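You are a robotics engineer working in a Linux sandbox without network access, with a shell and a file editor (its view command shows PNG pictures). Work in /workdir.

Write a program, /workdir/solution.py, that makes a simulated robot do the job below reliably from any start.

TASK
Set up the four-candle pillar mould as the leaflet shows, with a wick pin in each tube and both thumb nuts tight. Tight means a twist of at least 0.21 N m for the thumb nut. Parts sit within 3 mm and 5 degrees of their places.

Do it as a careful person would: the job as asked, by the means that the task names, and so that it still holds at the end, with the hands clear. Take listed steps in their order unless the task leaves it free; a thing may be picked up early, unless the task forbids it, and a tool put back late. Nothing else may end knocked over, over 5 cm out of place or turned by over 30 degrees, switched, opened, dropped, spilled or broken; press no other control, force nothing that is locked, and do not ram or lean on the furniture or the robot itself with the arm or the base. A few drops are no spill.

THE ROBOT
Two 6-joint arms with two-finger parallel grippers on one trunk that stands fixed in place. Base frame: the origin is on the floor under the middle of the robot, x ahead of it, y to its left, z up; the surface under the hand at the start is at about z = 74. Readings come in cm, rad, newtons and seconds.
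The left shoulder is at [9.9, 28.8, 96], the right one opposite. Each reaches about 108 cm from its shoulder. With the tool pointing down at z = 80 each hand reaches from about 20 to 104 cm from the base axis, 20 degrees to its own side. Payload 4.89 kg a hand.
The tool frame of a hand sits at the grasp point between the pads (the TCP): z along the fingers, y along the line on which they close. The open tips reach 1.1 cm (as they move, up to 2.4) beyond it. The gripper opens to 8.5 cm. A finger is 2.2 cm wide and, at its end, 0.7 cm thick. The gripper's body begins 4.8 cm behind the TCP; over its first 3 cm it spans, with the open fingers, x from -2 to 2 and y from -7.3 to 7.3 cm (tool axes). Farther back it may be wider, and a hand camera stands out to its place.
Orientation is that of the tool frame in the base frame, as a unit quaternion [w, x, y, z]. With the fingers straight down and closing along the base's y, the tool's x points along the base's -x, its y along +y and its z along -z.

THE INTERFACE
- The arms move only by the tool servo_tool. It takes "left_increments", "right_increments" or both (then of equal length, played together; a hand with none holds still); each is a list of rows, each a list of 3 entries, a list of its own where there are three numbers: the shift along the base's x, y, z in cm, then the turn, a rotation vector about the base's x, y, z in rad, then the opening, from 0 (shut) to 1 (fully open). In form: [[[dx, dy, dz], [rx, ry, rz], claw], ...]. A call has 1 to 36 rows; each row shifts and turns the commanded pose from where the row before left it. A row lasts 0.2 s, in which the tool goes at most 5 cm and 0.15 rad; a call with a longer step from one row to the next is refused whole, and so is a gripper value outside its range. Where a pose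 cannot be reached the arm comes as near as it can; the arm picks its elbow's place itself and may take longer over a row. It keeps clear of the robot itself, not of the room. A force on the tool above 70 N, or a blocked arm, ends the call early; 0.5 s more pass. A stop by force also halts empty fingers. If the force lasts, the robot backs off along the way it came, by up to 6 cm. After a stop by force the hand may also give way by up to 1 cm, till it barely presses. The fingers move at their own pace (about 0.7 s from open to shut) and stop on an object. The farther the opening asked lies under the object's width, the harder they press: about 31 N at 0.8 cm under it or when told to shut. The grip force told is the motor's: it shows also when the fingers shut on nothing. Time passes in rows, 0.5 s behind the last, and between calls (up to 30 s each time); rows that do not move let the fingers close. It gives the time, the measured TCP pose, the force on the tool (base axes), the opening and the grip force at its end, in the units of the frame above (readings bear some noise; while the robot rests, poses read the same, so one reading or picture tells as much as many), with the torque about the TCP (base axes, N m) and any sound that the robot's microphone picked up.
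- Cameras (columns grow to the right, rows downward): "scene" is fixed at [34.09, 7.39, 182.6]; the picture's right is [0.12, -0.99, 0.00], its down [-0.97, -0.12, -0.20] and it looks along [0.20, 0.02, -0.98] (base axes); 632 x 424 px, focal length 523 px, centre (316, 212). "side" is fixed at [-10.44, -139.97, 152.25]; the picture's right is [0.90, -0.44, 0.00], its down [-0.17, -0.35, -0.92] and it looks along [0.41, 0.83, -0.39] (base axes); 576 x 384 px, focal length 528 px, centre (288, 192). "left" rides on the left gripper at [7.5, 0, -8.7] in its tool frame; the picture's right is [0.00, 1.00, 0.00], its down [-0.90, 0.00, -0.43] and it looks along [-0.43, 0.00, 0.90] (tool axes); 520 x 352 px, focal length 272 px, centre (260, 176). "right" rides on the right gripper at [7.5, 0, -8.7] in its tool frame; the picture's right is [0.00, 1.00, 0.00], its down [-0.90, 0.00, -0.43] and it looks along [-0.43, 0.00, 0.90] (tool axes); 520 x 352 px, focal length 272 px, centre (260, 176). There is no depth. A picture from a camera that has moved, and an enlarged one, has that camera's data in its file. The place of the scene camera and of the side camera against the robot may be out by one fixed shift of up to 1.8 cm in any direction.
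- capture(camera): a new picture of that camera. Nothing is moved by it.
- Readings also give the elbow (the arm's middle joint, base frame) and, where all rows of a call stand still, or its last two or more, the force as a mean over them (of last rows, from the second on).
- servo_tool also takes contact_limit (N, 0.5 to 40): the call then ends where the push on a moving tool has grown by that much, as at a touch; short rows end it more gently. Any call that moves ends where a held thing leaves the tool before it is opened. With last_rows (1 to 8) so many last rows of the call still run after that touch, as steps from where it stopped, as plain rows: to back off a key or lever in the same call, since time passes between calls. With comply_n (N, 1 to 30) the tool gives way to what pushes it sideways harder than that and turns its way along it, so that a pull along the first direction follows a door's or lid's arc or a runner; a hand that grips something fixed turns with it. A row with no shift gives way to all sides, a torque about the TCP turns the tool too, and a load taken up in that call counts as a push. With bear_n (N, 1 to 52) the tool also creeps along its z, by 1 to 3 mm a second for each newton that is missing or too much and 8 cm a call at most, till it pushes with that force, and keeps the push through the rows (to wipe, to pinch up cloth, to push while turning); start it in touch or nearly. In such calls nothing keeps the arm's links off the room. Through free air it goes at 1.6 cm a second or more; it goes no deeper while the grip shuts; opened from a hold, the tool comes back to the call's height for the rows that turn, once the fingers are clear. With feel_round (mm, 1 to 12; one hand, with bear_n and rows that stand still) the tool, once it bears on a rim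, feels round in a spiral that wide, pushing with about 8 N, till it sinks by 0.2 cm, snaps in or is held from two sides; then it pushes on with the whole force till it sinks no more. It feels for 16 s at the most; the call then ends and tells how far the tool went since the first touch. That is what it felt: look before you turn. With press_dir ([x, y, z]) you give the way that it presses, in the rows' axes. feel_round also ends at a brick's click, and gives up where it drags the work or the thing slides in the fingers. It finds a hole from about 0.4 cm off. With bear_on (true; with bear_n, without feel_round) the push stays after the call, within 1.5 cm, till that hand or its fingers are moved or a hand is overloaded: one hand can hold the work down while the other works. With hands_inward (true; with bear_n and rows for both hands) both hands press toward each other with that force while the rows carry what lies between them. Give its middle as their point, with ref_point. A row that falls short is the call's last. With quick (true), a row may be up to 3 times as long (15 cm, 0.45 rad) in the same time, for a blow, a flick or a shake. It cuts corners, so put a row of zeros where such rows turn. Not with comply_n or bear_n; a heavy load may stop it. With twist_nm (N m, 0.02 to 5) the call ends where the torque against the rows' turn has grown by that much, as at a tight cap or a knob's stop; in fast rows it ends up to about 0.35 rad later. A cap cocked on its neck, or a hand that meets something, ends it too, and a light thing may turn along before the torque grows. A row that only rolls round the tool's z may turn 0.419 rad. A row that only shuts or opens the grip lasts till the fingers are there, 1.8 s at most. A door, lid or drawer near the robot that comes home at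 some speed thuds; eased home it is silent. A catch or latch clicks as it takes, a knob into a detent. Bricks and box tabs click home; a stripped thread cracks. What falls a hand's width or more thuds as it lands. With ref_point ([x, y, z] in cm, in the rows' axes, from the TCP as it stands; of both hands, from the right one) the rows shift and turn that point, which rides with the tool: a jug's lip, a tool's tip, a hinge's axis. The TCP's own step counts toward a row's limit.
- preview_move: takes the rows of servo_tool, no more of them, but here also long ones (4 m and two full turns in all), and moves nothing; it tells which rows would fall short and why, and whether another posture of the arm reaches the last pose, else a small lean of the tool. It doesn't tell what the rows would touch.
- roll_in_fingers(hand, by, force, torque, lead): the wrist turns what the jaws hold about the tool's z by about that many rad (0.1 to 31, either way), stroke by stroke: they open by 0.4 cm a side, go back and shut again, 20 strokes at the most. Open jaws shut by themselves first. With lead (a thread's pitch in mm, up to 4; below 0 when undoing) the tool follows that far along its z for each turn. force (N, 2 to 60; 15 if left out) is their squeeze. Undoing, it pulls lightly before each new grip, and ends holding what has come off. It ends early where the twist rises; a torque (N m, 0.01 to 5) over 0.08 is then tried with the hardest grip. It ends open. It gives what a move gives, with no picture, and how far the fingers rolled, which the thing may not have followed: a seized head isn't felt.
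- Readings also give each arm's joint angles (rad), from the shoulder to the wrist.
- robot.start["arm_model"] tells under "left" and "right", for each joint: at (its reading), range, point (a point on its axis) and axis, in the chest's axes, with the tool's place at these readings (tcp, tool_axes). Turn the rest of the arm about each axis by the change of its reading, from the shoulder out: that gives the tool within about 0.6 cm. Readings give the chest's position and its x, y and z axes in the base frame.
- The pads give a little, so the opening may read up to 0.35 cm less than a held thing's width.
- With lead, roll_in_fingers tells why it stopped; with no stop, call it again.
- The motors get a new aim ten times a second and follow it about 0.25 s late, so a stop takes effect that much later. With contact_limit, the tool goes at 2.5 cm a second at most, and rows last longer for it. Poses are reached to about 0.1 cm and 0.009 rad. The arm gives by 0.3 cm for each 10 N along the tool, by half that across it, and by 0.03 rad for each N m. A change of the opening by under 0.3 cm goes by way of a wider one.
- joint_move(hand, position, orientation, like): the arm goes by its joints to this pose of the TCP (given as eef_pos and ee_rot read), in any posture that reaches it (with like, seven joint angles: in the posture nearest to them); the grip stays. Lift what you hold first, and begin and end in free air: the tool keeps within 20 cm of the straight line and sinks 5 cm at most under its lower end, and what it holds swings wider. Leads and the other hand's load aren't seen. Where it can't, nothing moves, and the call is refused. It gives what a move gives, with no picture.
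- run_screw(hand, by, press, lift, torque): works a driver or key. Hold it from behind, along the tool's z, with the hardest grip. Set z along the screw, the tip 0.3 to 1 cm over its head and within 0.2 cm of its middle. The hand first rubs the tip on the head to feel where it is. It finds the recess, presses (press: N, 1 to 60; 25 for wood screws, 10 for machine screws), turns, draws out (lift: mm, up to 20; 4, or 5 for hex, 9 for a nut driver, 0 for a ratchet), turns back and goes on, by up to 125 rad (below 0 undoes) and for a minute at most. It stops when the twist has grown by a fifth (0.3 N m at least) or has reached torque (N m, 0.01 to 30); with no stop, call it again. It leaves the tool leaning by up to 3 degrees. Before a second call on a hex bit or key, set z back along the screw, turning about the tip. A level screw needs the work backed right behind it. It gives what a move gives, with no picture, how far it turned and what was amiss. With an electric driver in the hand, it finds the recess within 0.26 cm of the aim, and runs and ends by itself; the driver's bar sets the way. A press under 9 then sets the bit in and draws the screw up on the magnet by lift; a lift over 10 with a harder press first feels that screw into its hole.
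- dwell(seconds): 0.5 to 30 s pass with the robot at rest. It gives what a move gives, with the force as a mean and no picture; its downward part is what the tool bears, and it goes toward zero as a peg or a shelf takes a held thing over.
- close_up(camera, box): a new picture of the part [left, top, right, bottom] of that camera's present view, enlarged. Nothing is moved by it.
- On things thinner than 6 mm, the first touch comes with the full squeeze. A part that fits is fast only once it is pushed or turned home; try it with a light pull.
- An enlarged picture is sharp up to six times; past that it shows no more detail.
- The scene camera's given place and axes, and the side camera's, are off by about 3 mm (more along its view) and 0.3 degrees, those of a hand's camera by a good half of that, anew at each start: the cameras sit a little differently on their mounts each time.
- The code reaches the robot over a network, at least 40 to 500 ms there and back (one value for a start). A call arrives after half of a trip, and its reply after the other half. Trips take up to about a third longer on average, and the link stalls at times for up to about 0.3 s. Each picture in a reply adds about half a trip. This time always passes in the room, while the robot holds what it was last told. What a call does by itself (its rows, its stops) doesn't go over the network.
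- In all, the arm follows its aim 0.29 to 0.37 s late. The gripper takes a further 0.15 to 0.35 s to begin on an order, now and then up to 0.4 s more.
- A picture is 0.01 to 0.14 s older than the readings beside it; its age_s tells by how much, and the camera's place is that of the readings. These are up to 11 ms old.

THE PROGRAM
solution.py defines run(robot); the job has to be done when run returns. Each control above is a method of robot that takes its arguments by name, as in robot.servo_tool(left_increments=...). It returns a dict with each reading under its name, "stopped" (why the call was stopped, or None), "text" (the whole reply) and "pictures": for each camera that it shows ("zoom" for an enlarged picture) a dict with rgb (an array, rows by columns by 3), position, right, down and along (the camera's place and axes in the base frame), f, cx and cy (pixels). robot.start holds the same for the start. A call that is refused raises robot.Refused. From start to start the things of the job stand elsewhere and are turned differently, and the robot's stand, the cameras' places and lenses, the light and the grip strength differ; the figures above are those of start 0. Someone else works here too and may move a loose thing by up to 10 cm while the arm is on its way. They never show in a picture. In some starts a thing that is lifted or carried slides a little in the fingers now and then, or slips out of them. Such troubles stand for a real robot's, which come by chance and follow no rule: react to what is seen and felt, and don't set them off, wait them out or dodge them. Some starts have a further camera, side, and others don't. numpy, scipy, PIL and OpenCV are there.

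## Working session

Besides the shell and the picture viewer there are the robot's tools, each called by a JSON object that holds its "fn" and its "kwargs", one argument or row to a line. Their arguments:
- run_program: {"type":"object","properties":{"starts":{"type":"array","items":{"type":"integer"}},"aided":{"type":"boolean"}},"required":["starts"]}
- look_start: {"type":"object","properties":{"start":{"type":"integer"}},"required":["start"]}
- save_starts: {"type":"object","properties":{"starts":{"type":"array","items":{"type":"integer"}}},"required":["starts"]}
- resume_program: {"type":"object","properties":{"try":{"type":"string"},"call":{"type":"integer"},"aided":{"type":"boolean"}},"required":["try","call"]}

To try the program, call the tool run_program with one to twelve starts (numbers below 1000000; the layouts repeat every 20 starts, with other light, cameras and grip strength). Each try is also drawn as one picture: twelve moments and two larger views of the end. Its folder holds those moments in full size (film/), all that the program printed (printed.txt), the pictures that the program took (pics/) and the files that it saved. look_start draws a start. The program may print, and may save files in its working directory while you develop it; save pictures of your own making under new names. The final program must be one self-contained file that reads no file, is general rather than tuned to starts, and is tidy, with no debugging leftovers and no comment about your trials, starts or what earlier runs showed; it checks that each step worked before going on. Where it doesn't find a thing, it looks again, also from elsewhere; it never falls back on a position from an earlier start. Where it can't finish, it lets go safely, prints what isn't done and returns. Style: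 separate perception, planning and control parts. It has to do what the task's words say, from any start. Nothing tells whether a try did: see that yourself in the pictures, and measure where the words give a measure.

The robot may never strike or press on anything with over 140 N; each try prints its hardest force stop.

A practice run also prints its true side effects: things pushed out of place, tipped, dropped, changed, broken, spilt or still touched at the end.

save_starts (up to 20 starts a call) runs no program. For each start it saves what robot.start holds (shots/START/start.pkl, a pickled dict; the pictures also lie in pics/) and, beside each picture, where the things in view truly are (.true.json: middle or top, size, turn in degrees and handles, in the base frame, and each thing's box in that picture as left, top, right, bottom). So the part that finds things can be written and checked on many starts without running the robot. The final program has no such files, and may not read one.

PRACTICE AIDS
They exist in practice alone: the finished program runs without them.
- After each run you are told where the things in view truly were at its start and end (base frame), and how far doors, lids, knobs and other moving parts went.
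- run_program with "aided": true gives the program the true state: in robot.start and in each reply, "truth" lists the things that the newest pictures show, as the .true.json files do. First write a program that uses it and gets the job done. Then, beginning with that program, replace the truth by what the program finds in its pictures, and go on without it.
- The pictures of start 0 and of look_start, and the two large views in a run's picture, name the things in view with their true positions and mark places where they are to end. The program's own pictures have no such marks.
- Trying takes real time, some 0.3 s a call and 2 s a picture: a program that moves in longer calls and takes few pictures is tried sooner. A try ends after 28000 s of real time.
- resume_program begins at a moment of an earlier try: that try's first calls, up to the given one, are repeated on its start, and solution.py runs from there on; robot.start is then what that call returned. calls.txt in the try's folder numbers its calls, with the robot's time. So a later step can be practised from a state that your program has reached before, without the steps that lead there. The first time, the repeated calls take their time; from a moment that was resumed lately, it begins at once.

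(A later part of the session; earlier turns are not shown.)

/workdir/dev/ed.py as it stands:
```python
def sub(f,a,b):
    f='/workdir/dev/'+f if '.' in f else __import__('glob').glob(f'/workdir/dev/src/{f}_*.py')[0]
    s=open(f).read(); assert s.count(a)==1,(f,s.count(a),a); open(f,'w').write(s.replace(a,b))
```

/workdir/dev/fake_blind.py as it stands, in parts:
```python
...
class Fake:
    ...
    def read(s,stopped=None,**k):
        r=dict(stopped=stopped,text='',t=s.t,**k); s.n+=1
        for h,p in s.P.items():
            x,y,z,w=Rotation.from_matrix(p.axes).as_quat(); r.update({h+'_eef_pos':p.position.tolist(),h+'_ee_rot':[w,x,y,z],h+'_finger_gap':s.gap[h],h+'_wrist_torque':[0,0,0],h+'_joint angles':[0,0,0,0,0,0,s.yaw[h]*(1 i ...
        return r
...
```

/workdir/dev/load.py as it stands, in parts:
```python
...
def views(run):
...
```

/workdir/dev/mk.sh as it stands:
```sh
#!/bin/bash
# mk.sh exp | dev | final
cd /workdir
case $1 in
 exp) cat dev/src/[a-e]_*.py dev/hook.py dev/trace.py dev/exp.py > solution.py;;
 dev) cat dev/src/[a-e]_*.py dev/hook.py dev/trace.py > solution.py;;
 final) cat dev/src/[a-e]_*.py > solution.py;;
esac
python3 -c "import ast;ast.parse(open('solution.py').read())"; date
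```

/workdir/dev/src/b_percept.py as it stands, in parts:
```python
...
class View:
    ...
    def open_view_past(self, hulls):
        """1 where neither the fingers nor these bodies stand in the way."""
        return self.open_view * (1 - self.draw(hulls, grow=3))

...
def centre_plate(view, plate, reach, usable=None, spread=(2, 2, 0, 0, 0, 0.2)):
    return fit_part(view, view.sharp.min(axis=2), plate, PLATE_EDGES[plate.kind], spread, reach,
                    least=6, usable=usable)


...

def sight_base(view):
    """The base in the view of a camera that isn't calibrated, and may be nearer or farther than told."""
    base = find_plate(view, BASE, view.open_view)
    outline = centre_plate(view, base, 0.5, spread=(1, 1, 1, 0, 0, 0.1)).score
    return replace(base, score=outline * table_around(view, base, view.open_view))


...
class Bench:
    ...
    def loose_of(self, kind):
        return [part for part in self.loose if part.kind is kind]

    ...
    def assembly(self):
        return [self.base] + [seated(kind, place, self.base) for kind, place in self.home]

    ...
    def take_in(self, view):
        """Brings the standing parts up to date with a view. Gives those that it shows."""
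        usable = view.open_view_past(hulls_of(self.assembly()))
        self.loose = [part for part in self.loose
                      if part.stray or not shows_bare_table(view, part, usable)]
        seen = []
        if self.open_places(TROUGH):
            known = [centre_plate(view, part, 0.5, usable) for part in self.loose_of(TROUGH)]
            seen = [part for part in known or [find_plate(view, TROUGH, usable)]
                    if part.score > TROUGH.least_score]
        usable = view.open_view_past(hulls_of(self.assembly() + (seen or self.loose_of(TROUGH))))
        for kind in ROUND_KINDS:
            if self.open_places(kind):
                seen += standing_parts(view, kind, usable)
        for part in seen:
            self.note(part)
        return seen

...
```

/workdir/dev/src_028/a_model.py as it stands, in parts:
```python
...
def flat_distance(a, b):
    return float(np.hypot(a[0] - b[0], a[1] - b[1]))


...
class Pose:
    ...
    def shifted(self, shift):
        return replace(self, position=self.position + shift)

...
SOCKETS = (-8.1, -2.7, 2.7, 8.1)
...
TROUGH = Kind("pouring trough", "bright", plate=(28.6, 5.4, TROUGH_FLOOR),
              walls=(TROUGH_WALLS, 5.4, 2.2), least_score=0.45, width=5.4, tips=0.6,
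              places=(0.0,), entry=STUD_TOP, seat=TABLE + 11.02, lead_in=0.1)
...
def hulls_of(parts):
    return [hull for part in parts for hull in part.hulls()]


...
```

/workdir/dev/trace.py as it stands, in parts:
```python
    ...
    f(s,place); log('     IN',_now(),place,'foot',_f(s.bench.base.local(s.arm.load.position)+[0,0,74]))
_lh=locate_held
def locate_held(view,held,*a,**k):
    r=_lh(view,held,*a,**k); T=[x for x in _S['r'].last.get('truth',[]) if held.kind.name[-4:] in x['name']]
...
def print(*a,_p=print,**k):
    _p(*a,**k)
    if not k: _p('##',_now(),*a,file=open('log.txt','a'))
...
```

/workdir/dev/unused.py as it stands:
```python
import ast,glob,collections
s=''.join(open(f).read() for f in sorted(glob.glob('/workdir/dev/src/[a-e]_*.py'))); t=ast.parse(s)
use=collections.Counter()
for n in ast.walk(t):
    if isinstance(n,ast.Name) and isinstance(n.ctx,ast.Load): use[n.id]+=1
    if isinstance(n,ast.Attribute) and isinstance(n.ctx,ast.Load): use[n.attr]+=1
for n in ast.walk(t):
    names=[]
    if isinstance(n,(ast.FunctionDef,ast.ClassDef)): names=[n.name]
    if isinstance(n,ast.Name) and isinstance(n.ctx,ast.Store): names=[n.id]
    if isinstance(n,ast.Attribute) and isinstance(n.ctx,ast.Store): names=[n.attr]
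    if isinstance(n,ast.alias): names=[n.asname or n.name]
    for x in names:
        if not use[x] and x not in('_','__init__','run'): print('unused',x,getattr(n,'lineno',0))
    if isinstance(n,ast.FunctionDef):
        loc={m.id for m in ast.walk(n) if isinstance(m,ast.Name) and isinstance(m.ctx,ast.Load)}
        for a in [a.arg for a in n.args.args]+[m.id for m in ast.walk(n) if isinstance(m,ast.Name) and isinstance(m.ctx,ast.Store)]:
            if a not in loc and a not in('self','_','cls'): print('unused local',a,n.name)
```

```bash
cd /workdir/dev; cat > tmp.py <<'E'
exec(open("load.py").read())
import os
for run in [r for r in sorted(glob.glob('../runs/02[4-9]*')) if os.path.exists(r+'/rec.pkl')]:
    worst=(9,)
    for n,v in views(run).items():
        if not hasattr(v,'bench') or not v.bench.loose_of(TROUGH) or v.held: continue
        t=v.bench.loose_of(TROUGH)[0]; us=v.open_view_past(hulls_of(v.bench.assembly()))
        s=[centre_plate(v,t.shifted(k*5.4*t.axes[:,0]),.5,us).score for k in(0,-1,1)]
        if max(s[1:])>.45: worst=min(worst,(s[0]-max(s[1:]),n,v.label,np.round(s,2)))
        if v.label in('pick','look_closely') and flat_distance(t.position,v.tool.position)<3: print(run[8:],n,np.round(s,2),worst)
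E
python3 tmp.py
```

```text
024_start33 283 [0.88 0.58 0.39] (0.3042929292929294, 283, 'pick', array([0.88, 0.58, 0.39]))
024_start35 280 [0.97 0.45 0.67] (0.14903846153846145, 200, 'pick', array([0.79, 0.65, 0.5 ]))
024_start37 280 [0.91 0.59 0.4 ] (0.22229064039408863, 199, 'pick', array([0.78, 0.23, 0.55]))
024_start49 285 [0.78 0.33 0.46] (0.3200757575757576, 285, 'pick', array([0.78, 0.33, 0.46]))
024_start49 293 [0.83 0.36 0.52] (0.3087121212121212, 293, 'pick', array([0.83, 0.36, 0.52]))
025_start105 288 [0.63 0.3  0.4 ] (9,)
025_start38 298 [0.81 0.51 0.34] (-0.04707028079857167, 254, 'inspect', array([0.82, 0.22, 0.87]))
025_start39 284 [0.62 0.42 0.29] (0.34909132735219695, 89, 'inspect', array([0.82, 0.28, 0.47]))
025_start40 273 [0.95 0.63 0.44] (0.31691919191919193, 273, 'pick', array([0.95, 0.63, 0.44]))
025_start40 286 [0.94 0.62 0.44] (0.3125, 286, 'pick', array([0.94, 0.62, 0.44]))
025_start40 294 [0.95 0.66 0.41] (0.28914141414141414, 294, 'pick', array([0.95, 0.66, 0.41]))
025_start43 287 [0.9  0.45 0.6 ] (0.1607142857142857, 135, 'pick', array([0.84, 0.68, 0.23]))
025_start44 314 [0.95 0.42 0.68] (0.16127023661270234, 142, 'pick', array([0.98, 0.82, 0.4 ]))
025_start46 288 [0.97 0.42 0.67] (0.10778947368421055, 249, 'pick', array([0.79, 0.23, 0.68]))
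025_start72 440 [0.58 0.37 0.3 ] (0.12835346471710102, 229, 'pick', array([0.61, 0.48, 0.27]))
026_start105 291 [0.69 0.29 0.4 ] (9,)
026_start35 387 [0.97 0.45 0.66] (0.005032789385389647, 219, 'look_round', array([0.65, 0.3 , 0.65]))
026_start43 300 [0.93 0.46 0.63] (0.024193548387096753, 139, 'pick', array([0.75, 0.73, 0.27]))
026_start49 306 [0.84 0.31 0.5 ] (0.34090909090909094, 306, 'pick', array([0.84, 0.31, 0.5 ]))
028_start1412 297 [0.61 0.4  0.28] (9,)
028_start1501 278 [0.99 0.46 0.68] (-0.006504065040650375, 67, 'look_closely', array([0.59, 0.6 , 0.19]))
028_start1545 290 [0.77 0.33 0.48] (0.08774774774774768, 92, 'look_closely', array([0.58, 0.39, 0.49]))
028_start1584 283 [0.96 0.42 0.69] (0.119542826765898, 134, 'look_closely', array([0.64, 0.52, 0.26]))
028_start1613 283 [0.82 0.57 0.39] (0.0535714285714286, 67, 'look_closely', array([0.52, 0.46, 0.31]))
028_start1637 330 [0.95 0.68 0.46] (0.1071428571428571, 206, 'look_closely', array([0.57, 0.25, 0.46]))
```

```bash
cd /workdir/dev; cat > tmp.py <<'E'
from ed import sub
sub('b','''            known = [centre_plate(view, part, 0.5, usable) for part in self.loose_of(TROUGH)]
''','''            known = [follow_trough(view, part, usable) for part in self.loose_of(TROUGH)]
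''')
sub('b','''def sight_base(view):''','''def follow_trough(view, trough, usable):
    """Centres the trough near an earlier sighting, which may have been out by one hole."""
    pitch = (SOCKETS[1] - SOCKETS[0]) * trough.axes[:, 0]
    fits = {holes: centre_plate(view, trough.shifted(holes * pitch), 0.5, usable) for holes in (-1, 0, 1)}
    return fits[max(fits, key=lambda holes: fits[holes].score - 0.12 * abs(holes))]


def sight_base(view):''')
E
python3 tmp.py; python3 unused.py; awk 'length>105' src/*.py; grep -n "hold\|SLID\|##\|touch" ../runs/028_start1412/log.txt | grep -v "touch" | head -30;  grep -n "hold\|SLID\|##" ../runs/028_start1637/log.txt | head -40
```

```text
    fits = {holes: centre_plate(view, trough.shifted(holes * pitch), 0.5, usable) for holes in (-1, 0, 1)}
5:     hold [31 None] mid [-0.27 0.07 7.95] axis [0.038 -0.007] 0.44 
6:     hold [31 None] mid [-0.32 0.06 8.21] axis [0.043 -0.006] 0.42 
7:     hold [31 None] mid [-0.36 0.06 8.46] axis [0.047 -0.005] 0.40 
8:     hold [31 None] mid [-0.22 0.07 8.73] axis [0.028 -0.006] 0.15 
9:     hold [31 None] mid [-0.23 0.07 8.98] axis [0.028 -0.006] 0.19 
18:     hold [57 85.9] mid [-0.20 0.03 7.09] axis [0.030 -0.004] 0.38 
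19:     hold [57 85.9] mid [-0.23 0.03 7.35] axis [0.034 -0.003] 0.31 
20:     hold [57 85.9] mid [-0.27 0.01 7.61] axis [0.038 -0.001] 0.33 
21:     hold [57 85.9] mid [-0.31 0.01 7.87] axis [0.042 -0.001] 0.35 
22:     hold [57 85.9] mid [-0.35 0.01 8.12] axis [0.047 -0.001] 0.35 
23:     hold [57 85.9] mid [-0.40 0.00 8.37] axis [0.052 -0.000] 0.33 
24:     hold [57 85.9] mid [-0.45 -0.00 8.62] axis [0.056 0.000] 0.33 
25:     hold [57 85.9] mid [-0.30 0.06 8.89] axis [0.036 -0.006] 0.21 
33:     hold [78 133.7] mid [-0.18 0.03 7.38] axis [0.035 -0.003] 0.44 
34:     hold [78 133.7] mid [-0.22 0.03 7.63] axis [0.040 -0.003] 0.44 
35:     hold [78 133.7] mid [-0.27 0.03 7.89] axis [0.044 -0.003] 0.38 
36:     hold [78 133.7] mid [-0.31 0.04 8.14] axis [0.049 -0.003] 0.38 
37:     hold [78 133.7] mid [-0.35 0.04 8.39] axis [0.053 -0.003] 0.38 
38:     hold [78 133.7] mid [-0.40 0.03 8.64] axis [0.057 -0.003] 0.40 
39:     hold [78 133.7] mid [-0.16 0.01 8.92] axis [0.025 -0.001] 0.06 
46:     hold [100 179.0] mid [-0.29 0.07 7.66] axis [0.034 -0.006] 0.40 
47:     hold [100 179.0] mid [-0.33 0.06 7.91] axis [0.039 -0.006] 0.33 
48:     hold [100 179.0] mid [-0.38 0.06 8.16] axis [0.044 -0.006] 0.31 
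49:     hold [100 179.0] mid [-0.42 0.05 8.41] axis [0.049 -0.005] 0.29 
50:     hold [100 179.0] mid [-0.46 0.02 8.66] axis [0.052 -0.001] 0.31 
51:     hold [100 179.0] mid [-0.19 0.03 8.94] axis [0.016 -0.003] 0.10 
59:## [121 253.8] Trying again: the seal slipped out of the fingers.
64:     hold [137 253.8] mid [-0.16 0.07 2.59] axis [0.003 0.000] 0.79 
65:     hold [137 253.8] mid [-0.17 0.07 2.60] axis [0.003 0.000] 0.76 
66:     hold [137 253.8] mid [-0.16 0.07 2.58] axis [0.003 0.000] 0.76 
5:     hold [33 None] mid [-0.23 0.07 7.96] axis [0.038 -0.006] 0.42 
6:     hold [33 None] mid [-0.27 0.06 8.22] axis [0.042 -0.006] 0.38 
7:     hold [33 None] mid [-0.31 0.06 8.47] axis [0.046 -0.005] 0.33 
8:     hold [33 None] mid [-0.23 0.08 8.75] axis [0.034 -0.007] 0.31 
9:     hold [33 None] mid [-0.02 0.05 9.02] axis [0.007 -0.004] 0.17 
16:     hold [55 81.5] mid [-0.28 0.04 7.59] axis [0.030 -0.003] 0.42 
17:     hold [55 81.5] mid [-0.32 0.03 7.84] axis [0.035 -0.003] 0.44 
18:     hold [55 81.5] mid [-0.36 0.04 8.09] axis [0.040 -0.003] 0.42 
19:     hold [55 81.5] mid [-0.41 0.04 8.34] axis [0.045 -0.004] 0.38 
20:     hold [55 81.5] mid [-0.04 0.05 8.64] axis [-0.005 -0.004] 0.15 
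21:     hold [55 81.5] mid [-0.08 0.05 8.88] axis [-0.000 -0.004] 0.12 
28:     hold [81 130.2] mid [-0.34 0.07 7.96] axis [0.038 -0.006] 0.44 
29:     hold [81 130.2] mid [-0.39 0.07 8.21] axis [0.043 -0.006] 0.35 
30:     hold [81 130.2] mid [-0.43 0.07 8.47] axis [0.047 -0.006] 0.35 
31:     hold [81 130.2] mid [-0.10 0.07 8.76] axis [0.003 -0.006] 0.21 
32:     hold [81 130.2] mid [0.02 0.02 9.03] axis [-0.013 -0.002] 0.12 
39:     hold [103 172.9] mid [-0.22 0.10 7.95] axis [0.036 -0.009] 0.44 
40:     hold [103 172.9] mid [-0.26 0.10 8.20] axis [0.041 -0.009] 0.42 
41:     hold [103 172.9] mid [-0.30 0.10 8.45] axis [0.045 -0.009] 0.42 
42:     hold [103 172.9] mid [-0.09 0.09 8.74] axis [0.016 -0.008] 0.17 
43:     hold [103 172.9] mid [0.02 0.07 9.00] axis [0.002 -0.006] 0.15 
50:     hold [125 214.2] mid [-0.14 0.08 2.49] axis [0.001 0.000] 0.84 
51:     hold [125 214.2] mid [-0.14 0.08 2.49] axis [0.001 0.000] 0.81 
52:     hold [125 214.2] mid [-0.14 0.08 2.49] axis [0.001 0.000] 0.81 
53:     hold [125 214.2] mid [-0.14 0.08 2.48] axis [0.001 0.000] 0.78 
54:     hold [125 214.2] mid [-0.15 0.08 2.49] axis [0.001 0.000] 0.70 
55:     hold [125 214.2] mid [-0.15 0.08 2.50] axis [0.001 0.000] 0.66 
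56:     hold [125 214.2] mid [-0.28 0.09 2.85] axis [0.000 0.000] 0.30 
57:     hold [125 214.2] mid [-0.33 0.08 4.12] axis [0.001 0.000] 0.09 
58:     hold [125 214.2] mid [-0.13 0.07 4.95] axis [0.000 0.000] 0.00 
59:     hold [125 214.2] mid [-0.13 0.07 5.20] axis [0.000 0.000] 0.00 
66:     hold [147 262.0] mid [-0.17 0.08 2.43] axis [0.001 -0.000] 0.80 
67:     hold [147 262.0] mid [-0.17 0.08 2.44] axis [0.001 -0.000] 0.80 
68:     hold [147 262.0] mid [-0.17 0.08 2.42] axis [0.001 -0.000] 0.77 
69:     hold [147 262.0] mid [-0.17 0.08 2.44] axis [0.001 -0.000] 0.73 
70:     hold [147 262.0] mid [-0.26 0.08 2.66] axis [0.000 -0.000] 0.35 
71:     hold [147 262.0] mid [-0.30 0.08 3.81] axis [0.001 -0.000] 0.09 
72:     hold [147 262.0] mid [-0.34 0.08 4.01] axis [0.001 -0.000] 0.05 
73:     hold [147 262.0] mid [-0.15 0.07 4.88] axis [0.000 -0.000] 0.00 
74:     hold [147 262.0] mid [-0.15 0.07 5.13] axis [0.000 -0.000] 0.00 
```

```bash
cd /workdir/dev; cat > tmp.py <<'E'
from ed import sub
sub('b','''    pitch = (SOCKETS[1] - SOCKETS[0]) * trough.axes[:, 0]
    fits = {holes: centre_plate(view, trough.shifted(holes * pitch), 0.5, usable) for holes in (-1, 0, 1)}
''','''    step = (SOCKETS[1] - SOCKETS[0]) * trough.axes[:, 0]
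    fits = {holes: centre_plate(view, trough.shifted(holes * step), 0.5, usable) for holes in (-1, 0, 1)}
''')
t=open('trace.py').read().replace('_lh=locate_held\ndef locate_held','_lh=follow_held\ndef follow_held'); open('trace.py','w').write(t)
E
python3 tmp.py; python3 unused.py; awk 'length>105' src/*.py; python3 fake.py 0.01 5 2>&1 | tail -3; python3 surv.py 2>&1 | head -24 | cut -d' ' -f2- | sort | uniq -c; ./mk.sh dev
```

```text
   set down thumb nut slant 0 [0. 0. 0.] h -0.1
Done: all parts are home, and both thumb nuts bear 0.32 N m.
== layout 5 home 17 calls 451 t 1157 real 10
      2 
      3 [0.96 0.96] [4, 4, 4, 1, 2, 2] []
      1 [0.96 0.97] [4, 4, 4, 1, 2, 2] []
      2 [0.97 0.96] [4, 4, 4, 1, 2, 2] []
     15 [0.97 0.97] [4, 4, 4, 1, 2, 2] []
      1 [0.97 0.98] [4, 4, 4, 1, 2, 2] []
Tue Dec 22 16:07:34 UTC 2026
```

{"fn": "run_program", "kwargs": {
  "starts": [1523,1566,1708,1729,1750,1771,1794,1815,1836,1858,1879,1882]
}}

```text
start 1523: the program ran to its end; ended at 2343 s after 563 calls; force stops 0; side effects: none; picture: runs/034_start1523/film.png
truly, at the start (base frame, cm): wick pin middle [50.5, 28.0, 80.6], turned -108.0 degrees; mould seal middle [73.0, 38.5, 75.0], turned -33.0 degrees; mould tube middle [55.6, -7.1, 78.5], turned -127.0 degrees; wick pin middle [49.7, 22.7, 80.6], turned -114.0 degrees; mould seal middle [64.0, 20.9, 75.0], turned 112.0 degrees; mould tube middle [52.8, -36.4, 78.5], turned -160.0 degrees; wick pin middle [60.0, 14.5, 80.6], turned -102.0 degrees; mould seal middle [84.6, 16.9, 75.0], turned 82.0 degrees; mould tube middle [57.7, -24.2, 78.5], turned 87.0 degrees; wick pin middle [60.1, 3.4, 80.6], turned -105.0 degrees; mould seal middle [53.5, 8.0, 75.0], turned -86.0 degrees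; mould tube middle [81.5, -24.6, 78.5], turned -46.0 degrees; pouring trough middle [81.7, -3.9, 75.1], turned -72.0 degrees; spacer sleeve middle [69.2, -32.8, 75.0], turned 175.0 degrees; spacer sleeve middle [51.7, -49.0, 75.0], turned 34.0 degrees; thumb nut middle [50.4, -20.2, 74.8], turned 174.0 degrees
truly, at the end (base frame, cm): wick pin middle [68.0, 2.1, 81.3], turned -72.0 degrees; mould seal middle [68.0, 2.1, 76.6], turned -125.0 degrees; mould tube middle [68.0, -14.1, 81.0], turned -37.0 degrees; wick pin middle [68.0, -3.3, 81.3], turned -102.0 degrees; mould seal middle [68.0, -3.3, 76.6], turned 21.0 degrees; mould tube middle [68.1, 2.1, 81.0], turned 109.0 degrees; wick pin middle [67.9, -14.1, 81.3], turned -148.0 degrees; mould seal middle [67.9, -8.7, 76.6], turned 168.0 degrees; mould tube middle [67.9, -8.7, 81.0], turned 177.0 degrees; wick pin middle [67.9, -8.7, 81.3], turned -120.0 degrees; mould seal middle [67.9, -14.1, 76.6], turned 5.0 degrees; mould tube middle [68.0, -3.3, 81.0], turned -136.0 degrees; pouring trough middle [68.0, -6.0, 86.1], turned -90.0 degrees; spacer sleeve middle [67.9, -18.7, 86.9], turned -95.0 degrees; spacer sleeve middle [68.1, 6.8, 86.9], turned -56.0 degrees; thumb nut middle [67.8, -18.8, 88.7], turned -165.0 degrees
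Trying again: the thumb nuts don't stay tight.
Done: all parts are home, and both thumb nuts bear 0.32 N m.

start 1566: the program ran to its end; ended at 1295 s after 449 calls; force stops 0; side effects: none; picture: runs/034_start1566/film.png
truly, at the start (base frame, cm): wick pin middle [57.3, 30.1, 80.6], turned -52.0 degrees; mould seal middle [74.0, 20.3, 75.0], turned -19.0 degrees; mould tube middle [59.9, -25.6, 78.5], turned 76.0 degrees; wick pin middle [61.8, 12.6, 80.6], turned -103.0 degrees; mould seal middle [64.7, 25.6, 75.0], turned 17.0 degrees; mould tube middle [57.1, -4.5, 78.5], turned 139.0 degrees; wick pin middle [52.6, 20.8, 80.6], turned -87.0 degrees; mould seal middle [60.3, 38.5, 75.0], turned 31.0 degrees; mould tube middle [68.5, -30.2, 78.5], turned 7.0 degrees; wick pin middle [55.8, 14.3, 80.6], turned -69.0 degrees; mould seal middle [49.6, 7.7, 75.0], turned -65.0 degrees; mould tube middle [62.9, -53.0, 78.5], turned -55.0 degrees; pouring trough middle [81.8, -9.1, 75.1], turned 104.0 degrees; spacer sleeve middle [50.4, -20.6, 75.0], turned 73.0 degrees; spacer sleeve middle [56.0, 8.0, 75.0], turned 56.0 degrees; thumb nut middle [54.9, -13.1, 74.8], turned 76.0 degrees
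truly, at the end (base frame, cm): wick pin middle [68.0, 2.1, 81.3], turned -27.0 degrees; mould seal middle [67.9, -8.6, 76.6], turned 75.0 degrees; mould tube middle [67.9, -8.6, 81.0], turned 166.0 degrees; wick pin middle [67.9, -8.7, 81.3], turned -121.0 degrees; mould seal middle [68.0, -3.3, 76.6], turned -78.0 degrees; mould tube middle [67.9, -14.0, 81.0], turned -131.0 degrees; wick pin middle [67.9, -3.3, 81.3], turned -73.0 degrees; mould seal middle [68.0, 2.2, 76.6], turned -56.0 degrees; mould tube middle [67.9, -3.3, 81.0], turned -83.0 degrees; wick pin middle [67.9, -14.1, 81.3], turned -103.0 degrees; mould seal middle [67.9, -14.0, 76.6], turned 26.0 degrees; mould tube middle [68.0, 2.2, 81.0], turned -146.0 degrees; pouring trough middle [67.9, -6.0, 86.1], turned 90.0 degrees; spacer sleeve middle [67.9, -18.8, 86.9], turned 164.0 degrees; spacer sleeve middle [68.0, 6.8, 86.9], turned -34.0 degrees; thumb nut middle [67.9, -18.8, 88.7], turned 94.0 degrees
Done: all parts are home, and both thumb nuts bear 0.32 N m.

start 1708: the program ran to its end; ended at 1489 s after 478 calls; force stops 0; side effects: none; picture: runs/034_start1708/film.png
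truly, at the start (base frame, cm): wick pin middle [60.3, 22.9, 80.6], turned -127.0 degrees; mould seal middle [75.1, 14.3, 75.0], turned -84.0 degrees; mould tube middle [80.8, -54.1, 78.5], turned -41.0 degrees; wick pin middle [68.4, 1.9, 80.6], turned -83.0 degrees; mould seal middle [56.6, -14.0, 75.0], turned 14.0 degrees; mould tube middle [55.5, -34.6, 78.5], turned 66.0 degrees; wick pin middle [64.7, 9.0, 80.6], turned -97.0 degrees; mould seal middle [87.4, -3.6, 75.0], turned 141.0 degrees; mould tube middle [71.7, -40.8, 78.5], turned -146.0 degrees; wick pin middle [56.1, -4.2, 80.6], turned -110.0 degrees; mould seal middle [75.0, 23.7, 75.0], turned -71.0 degrees; mould tube middle [84.9, -47.4, 78.5], turned -170.0 degrees; pouring trough middle [86.7, -22.7, 75.1], turned 69.0 degrees; spacer sleeve middle [64.3, -49.0, 75.0], turned 48.0 degrees; spacer sleeve middle [79.0, -60.6, 75.0], turned -23.0 degrees; thumb nut middle [64.5, -22.1, 74.8], turned -26.0 degrees
truly, at the end (base frame, cm): wick pin middle [72.9, -7.9, 81.3], turned -85.0 degrees; mould seal middle [73.0, -18.7, 76.6], turned 8.0 degrees; mould tube middle [73.0, -7.9, 81.0], turned -130.0 degrees; wick pin middle [73.0, -18.7, 81.3], turned -93.0 degrees; mould seal middle [73.0, -24.2, 76.6], turned 101.0 degrees; mould tube middle [73.0, -13.3, 81.0], turned -28.0 degrees; wick pin middle [72.9, -13.3, 81.3], turned -88.0 degrees; mould seal middle [73.0, -13.3, 76.6], turned 54.0 degrees; mould tube middle [73.0, -24.2, 81.0], turned -56.0 degrees; wick pin middle [73.0, -24.1, 81.3], turned -147.0 degrees; mould seal middle [73.0, -7.9, 76.6], turned -164.0 degrees; mould tube middle [73.0, -18.7, 81.0], turned -80.0 degrees; pouring trough middle [73.0, -16.0, 86.1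], turned 90.0 degrees; spacer sleeve middle [73.0, -28.8, 86.9], turned 139.0 degrees; spacer sleeve middle [73.0, -3.2, 86.9], turned -112.0 degrees; thumb nut middle [72.9, -3.2, 88.7], turned 7.0 degrees
Trying again: the thumb nut slipped out of the fingers.
Done: all parts are home, and both thumb nuts bear 0.32 N m.

start 1729: the program ran to its end; ended at 1384 s after 455 calls; force stops 0; side effects: none; picture: runs/034_start1729/film.png
truly, at the start (base frame, cm): wick pin middle [61.5, 26.0, 80.6], turned -117.0 degrees; mould seal middle [52.1, 35.4, 75.0], turned -75.0 degrees; mould tube middle [52.3, -12.4, 78.5], turned -102.0 degrees; wick pin middle [58.8, 35.9, 80.6], turned -97.0 degrees; mould seal middle [52.1, -0.9, 75.0], turned -35.0 degrees; mould tube middle [77.4, -22.4, 78.5], turned 165.0 degrees; wick pin middle [56.5, 26.9, 80.6], turned -56.0 degrees; mould seal middle [53.8, 19.7, 75.0], turned -22.0 degrees; mould tube middle [53.7, -20.1, 78.5], turned 129.0 degrees; wick pin middle [60.2, 9.3, 80.6], turned -80.0 degrees; mould seal middle [58.8, 43.2, 75.0], turned -104.0 degrees; mould tube middle [74.4, -35.0, 78.5], turned -29.0 degrees; pouring trough middle [83.6, 4.6, 75.1], turned -78.0 degrees; spacer sleeve middle [70.5, -21.5, 75.0], turned -33.0 degrees; spacer sleeve middle [59.7, -14.1, 75.0], turned -144.0 degrees; thumb nut middle [80.7, -15.7, 74.8], turned 73.0 degrees
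truly, at the end (base frame, cm): wick pin middle [68.0, 1.4, 81.3], turned -129.0 degrees; mould seal middle [68.0, 6.8, 76.6], turned -169.0 degrees; mould tube middle [68.0, -4.0, 81.0], turned -11.0 degrees; wick pin middle [68.0, 12.2, 81.3], turned -63.0 degrees; mould seal middle [68.0, -4.0, 76.6], turned 56.0 degrees; mould tube middle [68.0, 1.3, 81.0], turned -105.0 degrees; wick pin middle [68.0, 6.7, 81.3], turned -51.0 degrees; mould seal middle [68.0, 1.4, 76.6], turned 69.0 degrees; mould tube middle [67.9, 12.2, 81.0], turned 39.0 degrees; wick pin middle [68.0, -4.0, 81.3], turned -109.0 degrees; mould seal middle [68.0, 12.2, 76.6], turned 167.0 degrees; mould tube middle [67.9, 6.8, 81.0], turned -120.0 degrees; pouring trough middle [68.0, 4.1, 86.1], turned -90.0 degrees; spacer sleeve middle [68.0, 16.8, 86.9], turned -124.0 degrees; spacer sleeve middle [68.0, -8.7, 86.9], turned -54.0 degrees; thumb nut middle [68.0, 16.8, 88.7], turned 102.0 degrees
Done: all parts are home, and both thumb nuts bear 0.32 N m.

start 1750: the program ran to its end; ended at 2124 s after 732 calls; force stops 0; side effects: gang sleeve on the floor; picture: runs/034_start1750/film.png
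truly, at the start (base frame, cm): wick pin middle [57.9, 29.1, 80.6], turned -87.0 degrees; mould seal middle [77.4, 27.1, 75.0], turned -79.0 degrees; mould tube middle [77.2, -16.6, 78.5], turned -78.0 degrees; wick pin middle [59.7, 24.7, 80.6], turned -118.0 degrees; mould seal middle [47.4, 36.0, 75.0], turned -10.0 degrees; mould tube middle [49.4, -4.5, 78.5], turned 27.0 degrees; wick pin middle [46.0, 17.1, 80.6], turned -96.0 degrees; mould seal middle [78.3, 47.4, 75.0], turned -169.0 degrees; mould tube middle [50.3, -13.9, 78.5], turned 63.0 degrees; wick pin middle [52.8, 20.3, 80.6], turned -85.0 degrees; mould seal middle [69.1, 27.1, 75.0], turned -51.0 degrees; mould tube middle [52.9, -32.4, 78.5], turned -52.0 degrees; pouring trough middle [76.3, 3.3, 75.1], turned -89.0 degrees; spacer sleeve middle [46.1, 3.9, 75.0], turned 92.0 degrees; spacer sleeve middle [53.1, -23.9, 75.0], turned -149.0 degrees; thumb nut middle [77.5, -29.4, 74.8], turned 78.0 degrees
truly, at the end (base frame, cm): wick pin middle [62.9, 12.0, 81.3], turned -47.0 degrees; mould seal middle [62.8, 1.2, 76.6], turned 9.0 degrees; mould tube middle [62.8, 6.6, 81.0], turned -168.0 degrees; wick pin middle [62.9, 1.3, 81.3], turned -128.0 degrees; mould seal middle [62.8, 6.6, 76.6], turned -104.0 degrees; mould tube middle [62.8, -4.1, 81.0], turned -145.0 degrees; wick pin middle [62.8, 6.6, 81.3], turned -100.0 degrees; mould seal middle [62.9, 12.0, 76.6], turned -77.0 degrees; mould tube middle [62.8, 1.2, 81.0], turned 153.0 degrees; wick pin middle [62.8, -4.1, 81.3], turned -120.0 degrees; mould seal middle [62.8, -4.1, 76.6], turned 37.0 degrees; mould tube middle [62.9, 12.0, 81.0], turned -144.0 degrees; pouring trough middle [62.8, 3.9, 86.5], turned -90.0 degrees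; spacer sleeve middle [134.8, 69.8, 1.0], turned -92.0 degrees; spacer sleeve middle [62.8, -8.9, 86.8], turned -59.0 degrees; thumb nut middle [62.9, 16.8, 88.7], turned 150.0 degrees
Trying again: the seal slipped out of the fingers.
Trying again: the fingers missed the seal.
Trying again: the tube slipped out of the fingers.
Trying again: the pouring trough isn't where it was.
Trying again: the spacer sleeve slipped out of the fingers.
Trying again: the spacer sleeve won't go home.
Trying again: the spacer sleeve won't go home.
Trying again: the spacer sleeve isn't seen at its place.
Done: all parts are home, and both thumb nuts bear 0.32 N m.

start 1771: the program ran to its end; ended at 3814 s after 719 calls; force stops 0; side effects: none; picture: runs/034_start1771/film.png
truly, at the start (base frame, cm): wick pin middle [62.9, 25.9, 80.6], turned -66.0 degrees; mould seal middle [83.2, 15.6, 75.0], turned -135.0 degrees; mould tube middle [69.7, -52.1, 78.5], turned 21.0 degrees; wick pin middle [71.8, 10.2, 80.6], turned -58.0 degrees; mould seal middle [58.3, 15.1, 75.0], turned 37.0 degrees; mould tube middle [71.0, -35.4, 78.5], turned 46.0 degrees; wick pin middle [65.2, 11.6, 80.6], turned -115.0 degrees; mould seal middle [70.6, 20.7, 75.0], turned 124.0 degrees; mould tube middle [84.9, -31.7, 78.5], turned 18.0 degrees; wick pin middle [62.4, 5.4, 80.6], turned -95.0 degrees; mould seal middle [61.3, -18.2, 75.0], turned -58.0 degrees; mould tube middle [80.9, -44.7, 78.5], turned -79.0 degrees; pouring trough middle [87.1, -8.5, 75.1], turned 98.0 degrees; spacer sleeve middle [93.3, -25.7, 75.0], turned -178.0 degrees; spacer sleeve middle [61.6, -7.8, 75.0], turned 119.0 degrees; thumb nut middle [61.1, -38.0, 74.8], turned -153.0 degrees
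truly, at the end (base frame, cm): wick pin middle [73.0, -8.5, 81.3], turned -54.0 degrees; mould seal middle [73.0, -8.5, 76.6], turned 131.0 degrees; mould tube middle [73.1, -3.1, 81.0], turned -70.0 degrees; wick pin middle [72.8, -19.3, 81.3], turned -103.0 degrees; mould seal middle [73.0, -13.9, 76.6], turned 124.0 degrees; mould tube middle [72.9, -19.3, 81.0], turned 135.0 degrees; wick pin middle [72.9, -13.9, 81.3], turned -128.0 degrees; mould seal middle [73.1, -3.1, 76.6], turned 34.0 degrees; mould tube middle [73.0, -13.9, 81.0], turned 106.0 degrees; wick pin middle [73.1, -3.0, 81.3], turned -60.0 degrees; mould seal middle [72.9, -19.3, 76.6], turned 36.0 degrees; mould tube middle [73.0, -8.5, 81.0], turned -170.0 degrees; pouring trough middle [73.0, -11.2, 86.1], turned 89.0 degrees; spacer sleeve middle [73.2, 1.6, 86.9], turned 91.0 degrees; spacer sleeve middle [72.8, -23.9, 86.9], turned -152.0 degrees; thumb nut middle [72.7, -24.0, 88.7], turned -131.0 degrees
Trying again: the thumb nuts don't stay tight.
Trying again: the thumb nuts don't stay tight.
Trying again: the thumb nuts don't stay tight.
Stopping: too many steps went wrong. Not done: tightening the thumb nuts.

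start 1794: the program ran to its end; ended at 1309 s after 434 calls; force stops 0; side effects: none; picture: runs/034_start1794/film.png
truly, at the start (base frame, cm): wick pin middle [53.0, 35.1, 80.6], turned -105.0 degrees; mould seal middle [72.0, 18.3, 75.0], turned 120.0 degrees; mould tube middle [61.7, -36.2, 78.5], turned -33.0 degrees; wick pin middle [62.7, 23.0, 80.6], turned -70.0 degrees; mould seal middle [46.4, 10.2, 75.0], turned 160.0 degrees; mould tube middle [51.8, -20.9, 78.5], turned -20.0 degrees; wick pin middle [55.4, 20.3, 80.6], turned -88.0 degrees; mould seal middle [46.5, 21.2, 75.0], turned -68.0 degrees; mould tube middle [60.0, -29.3, 78.5], turned 72.0 degrees; wick pin middle [54.6, 10.3, 80.6], turned -75.0 degrees; mould seal middle [69.6, 39.9, 75.0], turned -24.0 degrees; mould tube middle [82.8, -21.9, 78.5], turned 176.0 degrees; pouring trough middle [73.6, -4.1, 75.1], turned -93.0 degrees; spacer sleeve middle [75.8, -22.6, 75.0], turned 46.0 degrees; spacer sleeve middle [52.5, 1.9, 75.0], turned 147.0 degrees; thumb nut middle [50.1, -3.4, 74.8], turned 129.0 degrees
truly, at the end (base frame, cm): wick pin middle [62.9, 7.0, 81.3], turned -72.0 degrees; mould seal middle [62.9, -3.7, 76.6], turned -149.0 degrees; mould tube middle [62.9, 7.0, 81.0], turned -124.0 degrees; wick pin middle [62.9, 1.6, 81.3], turned -57.0 degrees; mould seal middle [62.9, -9.1, 76.6], turned -109.0 degrees; mould tube middle [62.9, -9.1, 81.0], turned 70.0 degrees; wick pin middle [62.9, -3.7, 81.3], turned -99.0 degrees; mould seal middle [62.9, 1.6, 76.6], turned -158.0 degrees; mould tube middle [62.9, 1.6, 81.0], turned 11.0 degrees; wick pin middle [62.9, -9.1, 81.3], turned -108.0 degrees; mould seal middle [62.9, 7.0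, 76.6], turned -116.0 degrees; mould tube middle [63.0, -3.7, 81.0], turned -94.0 degrees; pouring trough middle [62.9, -1.1, 86.1], turned -90.0 degrees; spacer sleeve middle [62.9, -13.9, 86.9], turned 135.0 degrees; spacer sleeve middle [62.9, 11.8, 86.9], turned 73.0 degrees; thumb nut middle [62.9, -13.8, 88.7], turned 154.0 degrees
Done: all parts are home, and both thumb nuts bear 0.32 N m.

start 1815: the program ran to its end; ended at 1373 s after 469 calls; force stops 0; side effects: none; picture: runs/034_start1815/film.png
truly, at the start (base frame, cm): wick pin middle [65.0, 31.8, 80.6], turned -100.0 degrees; mould seal middle [61.7, 7.0, 75.0], turned 79.0 degrees; mould tube middle [56.5, -19.2, 78.5], turned -99.0 degrees; wick pin middle [54.2, 14.4, 80.6], turned -91.0 degrees; mould seal middle [73.5, 14.0, 75.0], turned 100.0 degrees; mould tube middle [64.1, -37.2, 78.5], turned -156.0 degrees; wick pin middle [70.9, 20.1, 80.6], turned -81.0 degrees; mould seal middle [84.6, 39.4, 75.0], turned -160.0 degrees; mould tube middle [69.9, -27.7, 78.5], turned 153.0 degrees; wick pin middle [55.7, 5.4, 80.6], turned -64.0 degrees; mould seal middle [57.7, -0.4, 75.0], turned 3.0 degrees; mould tube middle [82.9, -37.3, 78.5], turned 52.0 degrees; pouring trough middle [84.4, 1.9, 75.1], turned -87.0 degrees; spacer sleeve middle [80.5, -29.3, 75.0], turned 94.0 degrees; spacer sleeve middle [56.4, -33.3, 75.0], turned -73.0 degrees; thumb nut middle [63.9, -7.8, 74.8], turned 81.0 degrees
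truly, at the end (base frame, cm): wick pin middle [72.9, 2.1, 81.3], turned -73.0 degrees; mould seal middle [73.0, -8.7, 76.6], turned 165.0 degrees; mould tube middle [73.0, -8.7, 81.0], turned -10.0 degrees; wick pin middle [73.0, -14.1, 81.3], turned -127.0 degrees; mould seal middle [72.9, -3.3, 76.6], turned -56.0 degrees; mould tube middle [72.9, 2.1, 81.0], turned 116.0 degrees; wick pin middle [73.0, -8.7, 81.3], turned -81.0 degrees; mould seal middle [72.9, 2.1, 76.6], turned 105.0 degrees; mould tube middle [73.0, -14.1, 81.0], turned -117.0 degrees; wick pin middle [72.9, -3.3, 81.3], turned -54.0 degrees; mould seal middle [73.0, -14.1, 76.6], turned 94.0 degrees; mould tube middle [72.9, -3.3, 81.0], turned -38.0 degrees; pouring trough middle [73.0, -6.0, 86.1], turned -90.0 degrees; spacer sleeve middle [73.0, -18.8, 86.9], turned -176.0 degrees; spacer sleeve middle [72.9, 6.8, 86.9], turned -165.0 degrees; thumb nut middle [72.9, 6.8, 88.7], turned 145.0 degrees
Done: all parts are home, and both thumb nuts bear 0.32 N m.

start 1836: the program ran to its end; ended at 1524 s after 459 calls; force stops 0; side effects: none; picture: runs/034_start1836/film.png
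truly, at the start (base frame, cm): wick pin middle [54.5, 29.2, 80.6], turned -60.0 degrees; mould seal middle [52.0, 15.8, 75.0], turned 87.0 degrees; mould tube middle [56.6, -48.2, 78.5], turned -12.0 degrees; wick pin middle [62.4, 25.3, 80.6], turned -63.0 degrees; mould seal middle [85.0, 30.0, 75.0], turned 168.0 degrees; mould tube middle [92.5, -27.0, 78.5], turned -132.0 degrees; wick pin middle [58.5, 18.8, 80.6], turned -79.0 degrees; mould seal middle [59.1, 37.8, 75.0], turned 45.0 degrees; mould tube middle [58.3, 3.2, 78.5], turned -136.0 degrees; wick pin middle [67.0, 19.0, 80.6], turned -126.0 degrees; mould seal middle [73.6, 18.0, 75.0], turned -20.0 degrees; mould tube middle [70.7, -48.9, 78.5], turned 83.0 degrees; pouring trough middle [82.9, 5.9, 75.1], turned 95.0 degrees; spacer sleeve middle [90.6, -6.3, 75.0], turned 21.0 degrees; spacer sleeve middle [75.2, -33.9, 75.0], turned 94.0 degrees; thumb nut middle [50.0, -40.0, 74.8], turned 179.0 degrees
truly, at the end (base frame, cm): wick pin middle [68.0, 2.0, 81.3], turned -28.0 degrees; mould seal middle [68.0, -8.8, 76.6], turned -176.0 degrees; mould tube middle [68.0, -8.8, 81.0], turned 78.0 degrees; wick pin middle [68.0, -3.4, 81.3], turned -53.0 degrees; mould seal middle [68.0, -3.4, 76.6], turned 80.0 degrees; mould tube middle [68.0, 2.0, 81.0], turned 138.0 degrees; wick pin middle [67.9, -14.2, 81.3], turned -109.0 degrees; mould seal middle [68.0, 2.0, 76.6], turned -45.0 degrees; mould tube middle [68.0, -14.2, 81.0], turned -46.0 degrees; wick pin middle [68.0, -8.8, 81.3], turned -129.0 degrees; mould seal middle [68.0, -14.2, 76.6], turned 72.0 degrees; mould tube middle [68.0, -3.4, 81.0], turned -8.0 degrees; pouring trough middle [68.0, -6.1, 86.1], turned 90.0 degrees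; spacer sleeve middle [68.0, 6.7, 86.9], turned -70.0 degrees; spacer sleeve middle [67.9, -18.8, 86.9], turned -176.0 degrees; thumb nut middle [68.0, 6.8, 88.7], turned -146.0 degrees
Trying again: the fingers missed the seal.
Done: all parts are home, and both thumb nuts bear 0.32 N m.

start 1858: the program ran to its end; ended at 1647 s after 516 calls; force stops 0; side effects: none; picture: runs/034_start1858/film.png
truly, at the start (base frame, cm): wick pin middle [59.2, 38.0, 80.6], turned -100.0 degrees; mould seal middle [63.3, 22.4, 75.0], turned 115.0 degrees; mould tube middle [79.0, -35.2, 78.5], turned -50.0 degrees; wick pin middle [63.7, 35.2, 80.6], turned -89.0 degrees; mould seal middle [78.1, 43.2, 75.0], turned 51.0 degrees; mould tube middle [53.6, -18.9, 78.5], turned 155.0 degrees; wick pin middle [53.0, 10.0, 80.6], turned -113.0 degrees; mould seal middle [51.1, 24.0, 75.0], turned -137.0 degrees; mould tube middle [62.2, -23.3, 78.5], turned -116.0 degrees; wick pin middle [59.1, 13.6, 80.6], turned -57.0 degrees; mould seal middle [85.0, -1.6, 75.0], turned -150.0 degrees; mould tube middle [83.6, -15.4, 78.5], turned 110.0 degrees; pouring trough middle [84.9, 20.0, 75.1], turned 82.0 degrees; spacer sleeve middle [56.3, -25.0, 75.0], turned -121.0 degrees; spacer sleeve middle [58.2, -8.3, 75.0], turned 175.0 degrees; thumb nut middle [67.6, -33.5, 74.8], turned -9.0 degrees
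truly, at the end (base frame, cm): wick pin middle [67.9, 7.1, 81.3], turned -74.0 degrees; mould seal middle [67.9, -9.1, 76.6], turned -147.0 degrees; mould tube middle [67.9, 7.1, 81.0], turned -140.0 degrees; wick pin middle [68.0, 1.7, 81.3], turned -104.0 degrees; mould seal middle [67.9, 1.7, 76.6], turned -36.0 degrees; mould tube middle [68.0, -3.7, 81.0], turned -99.0 degrees; wick pin middle [67.9, -9.1, 81.3], turned -150.0 degrees; mould seal middle [68.0, -3.7, 76.6], turned -51.0 degrees; mould tube middle [67.9, -9.2, 81.0], turned -26.0 degrees; wick pin middle [67.9, -3.7, 81.3], turned -80.0 degrees; mould seal middle [67.9, 7.1, 76.6], turned 123.0 degrees; mould tube middle [67.9, 1.7, 81.0], turned 20.0 degrees; pouring trough middle [67.9, -1.0, 86.1], turned 90.0 degrees; spacer sleeve middle [68.0, 11.8, 86.9], turned 149.0 degrees; spacer sleeve middle [67.9, -13.8, 86.9], turned -95.0 degrees; thumb nut middle [67.9, 11.8, 88.7], turned 42.0 degrees
Trying again: the wick pin slipped out of the fingers.
Trying again: the tube slipped out of the fingers.
Done: all parts are home, and both thumb nuts bear 0.32 N m.

start 1879: the program ran to its end; ended at 1457 s after 517 calls; force stops 0; side effects: none; picture: runs/034_start1879/film.png
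truly, at the start (base frame, cm): wick pin middle [67.0, 23.3, 80.6], turned -60.0 degrees; mould seal middle [83.9, 28.0, 75.0], turned 48.0 degrees; mould tube middle [86.2, -35.8, 78.5], turned 84.0 degrees; wick pin middle [62.0, 24.7, 80.6], turned -68.0 degrees; mould seal middle [58.1, -16.1, 75.0], turned -127.0 degrees; mould tube middle [62.6, -27.1, 78.5], turned 128.0 degrees; wick pin middle [66.7, 18.2, 80.6], turned -75.0 degrees; mould seal middle [75.0, 17.4, 75.0], turned -77.0 degrees; mould tube middle [73.5, -34.9, 78.5], turned 39.0 degrees; wick pin middle [57.2, 15.5, 80.6], turned -76.0 degrees; mould seal middle [63.6, 42.5, 75.0], turned -31.0 degrees; mould tube middle [61.4, -53.8, 78.5], turned 20.0 degrees; pouring trough middle [81.9, -7.6, 75.1], turned -102.0 degrees; spacer sleeve middle [54.7, -28.8, 75.0], turned 33.0 degrees; spacer sleeve middle [54.8, 6.0, 75.0], turned -74.0 degrees; thumb nut middle [76.7, -26.4, 74.8], turned -169.0 degrees
truly, at the end (base frame, cm): wick pin middle [67.9, -3.3, 81.3], turned -52.0 degrees; mould seal middle [67.9, -3.3, 76.6], turned -46.0 degrees; mould tube middle [67.9, -3.3, 81.0], turned -6.0 degrees; wick pin middle [67.9, 2.0, 81.3], turned -27.0 degrees; mould seal middle [67.8, -14.1, 76.6], turned -17.0 degrees; mould tube middle [67.8, -14.1, 81.0], turned -142.0 degrees; wick pin middle [67.9, -14.1, 81.3], turned -106.0 degrees; mould seal middle [67.8, -8.7, 76.6], turned 11.0 degrees; mould tube middle [67.9, -8.7, 81.0], turned 124.0 degrees; wick pin middle [67.9, -8.7, 81.3], turned -83.0 degrees; mould seal middle [67.9, 2.0, 76.6], turned -180.0 degrees; mould tube middle [67.9, 2.0, 81.0], turned -70.0 degrees; pouring trough middle [67.9, -6.0, 86.1], turned -90.0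 degrees; spacer sleeve middle [67.9, -18.8, 86.9], turned 127.0 degrees; spacer sleeve middle [67.9, 6.7, 86.9], turned -165.0 degrees; thumb nut middle [67.9, -18.8, 88.7], turned -142.0 degrees
Trying again: the wick pin slipped out of the fingers.
Trying again: the seal slipped out of the fingers.
Trying again: the fingers missed the seal.
Trying again: the seal slipped out of the fingers.
Trying again: the tube slipped out of the fingers.
Trying again: the thumb nut slipped out of the fingers.
Done: all parts are home, and both thumb nuts bear 0.32 N m.

start 1882: the program ran to its end; ended at 1318 s after 445 calls; force stops 0; side effects: none; picture: runs/034_start1882/film.png
truly, at the start (base frame, cm): wick pin middle [64.8, 15.9, 80.6], turned -60.0 degrees; mould seal middle [55.4, 30.5, 75.0], turned 130.0 degrees; mould tube middle [78.2, -42.7, 78.5], turned -104.0 degrees; wick pin middle [57.6, 20.3, 80.6], turned -53.0 degrees; mould seal middle [65.2, 31.9, 75.0], turned 117.0 degrees; mould tube middle [56.7, -15.1, 78.5], turned -158.0 degrees; wick pin middle [57.0, 13.8, 80.6], turned -98.0 degrees; mould seal middle [89.0, 21.2, 75.0], turned -133.0 degrees; mould tube middle [72.9, -31.6, 78.5], turned -28.0 degrees; wick pin middle [59.1, 5.8, 80.6], turned -81.0 degrees; mould seal middle [69.2, 10.0, 75.0], turned 162.0 degrees; mould tube middle [52.7, -40.3, 78.5], turned -61.0 degrees; pouring trough middle [81.9, -19.8, 75.1], turned 89.0 degrees; spacer sleeve middle [70.4, -43.0, 75.0], turned -59.0 degrees; spacer sleeve middle [63.0, -34.8, 75.0], turned 82.0 degrees; thumb nut middle [53.7, -1.5, 74.8], turned -77.0 degrees
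truly, at the end (base frame, cm): wick pin middle [67.9, -8.3, 81.3], turned -51.0 degrees; mould seal middle [67.9, -2.9, 76.6], turned 36.0 degrees; mould tube middle [67.9, -2.9, 81.0], turned 166.0 degrees; wick pin middle [67.9, -2.8, 81.3], turned -28.0 degrees; mould seal middle [67.9, -8.3, 76.6], turned 29.0 degrees; mould tube middle [67.9, -19.0, 81.0], turned -67.0 degrees; wick pin middle [67.9, -13.6, 81.3], turned -115.0 degrees; mould seal middle [67.9, -13.6, 76.6], turned -44.0 degrees; mould tube middle [68.0, -13.6, 81.0], turned 62.0 degrees; wick pin middle [67.9, -19.0, 81.3], turned -105.0 degrees; mould seal middle [67.9, -19.0, 76.6], turned -124.0 degrees; mould tube middle [67.9, -8.2, 81.0], turned -151.0 degrees; pouring trough middle [67.9, -10.9, 86.1], turned 90.0 degrees; spacer sleeve middle [67.9, 1.8, 86.9], turned -149.0 degrees; spacer sleeve middle [67.9, -23.8, 86.9], turned 170.0 degrees; thumb nut middle [67.9, 1.8, 88.7], turned -31.0 degrees
Done: all parts are home, and both thumb nuts bear 0.32 N m.
```

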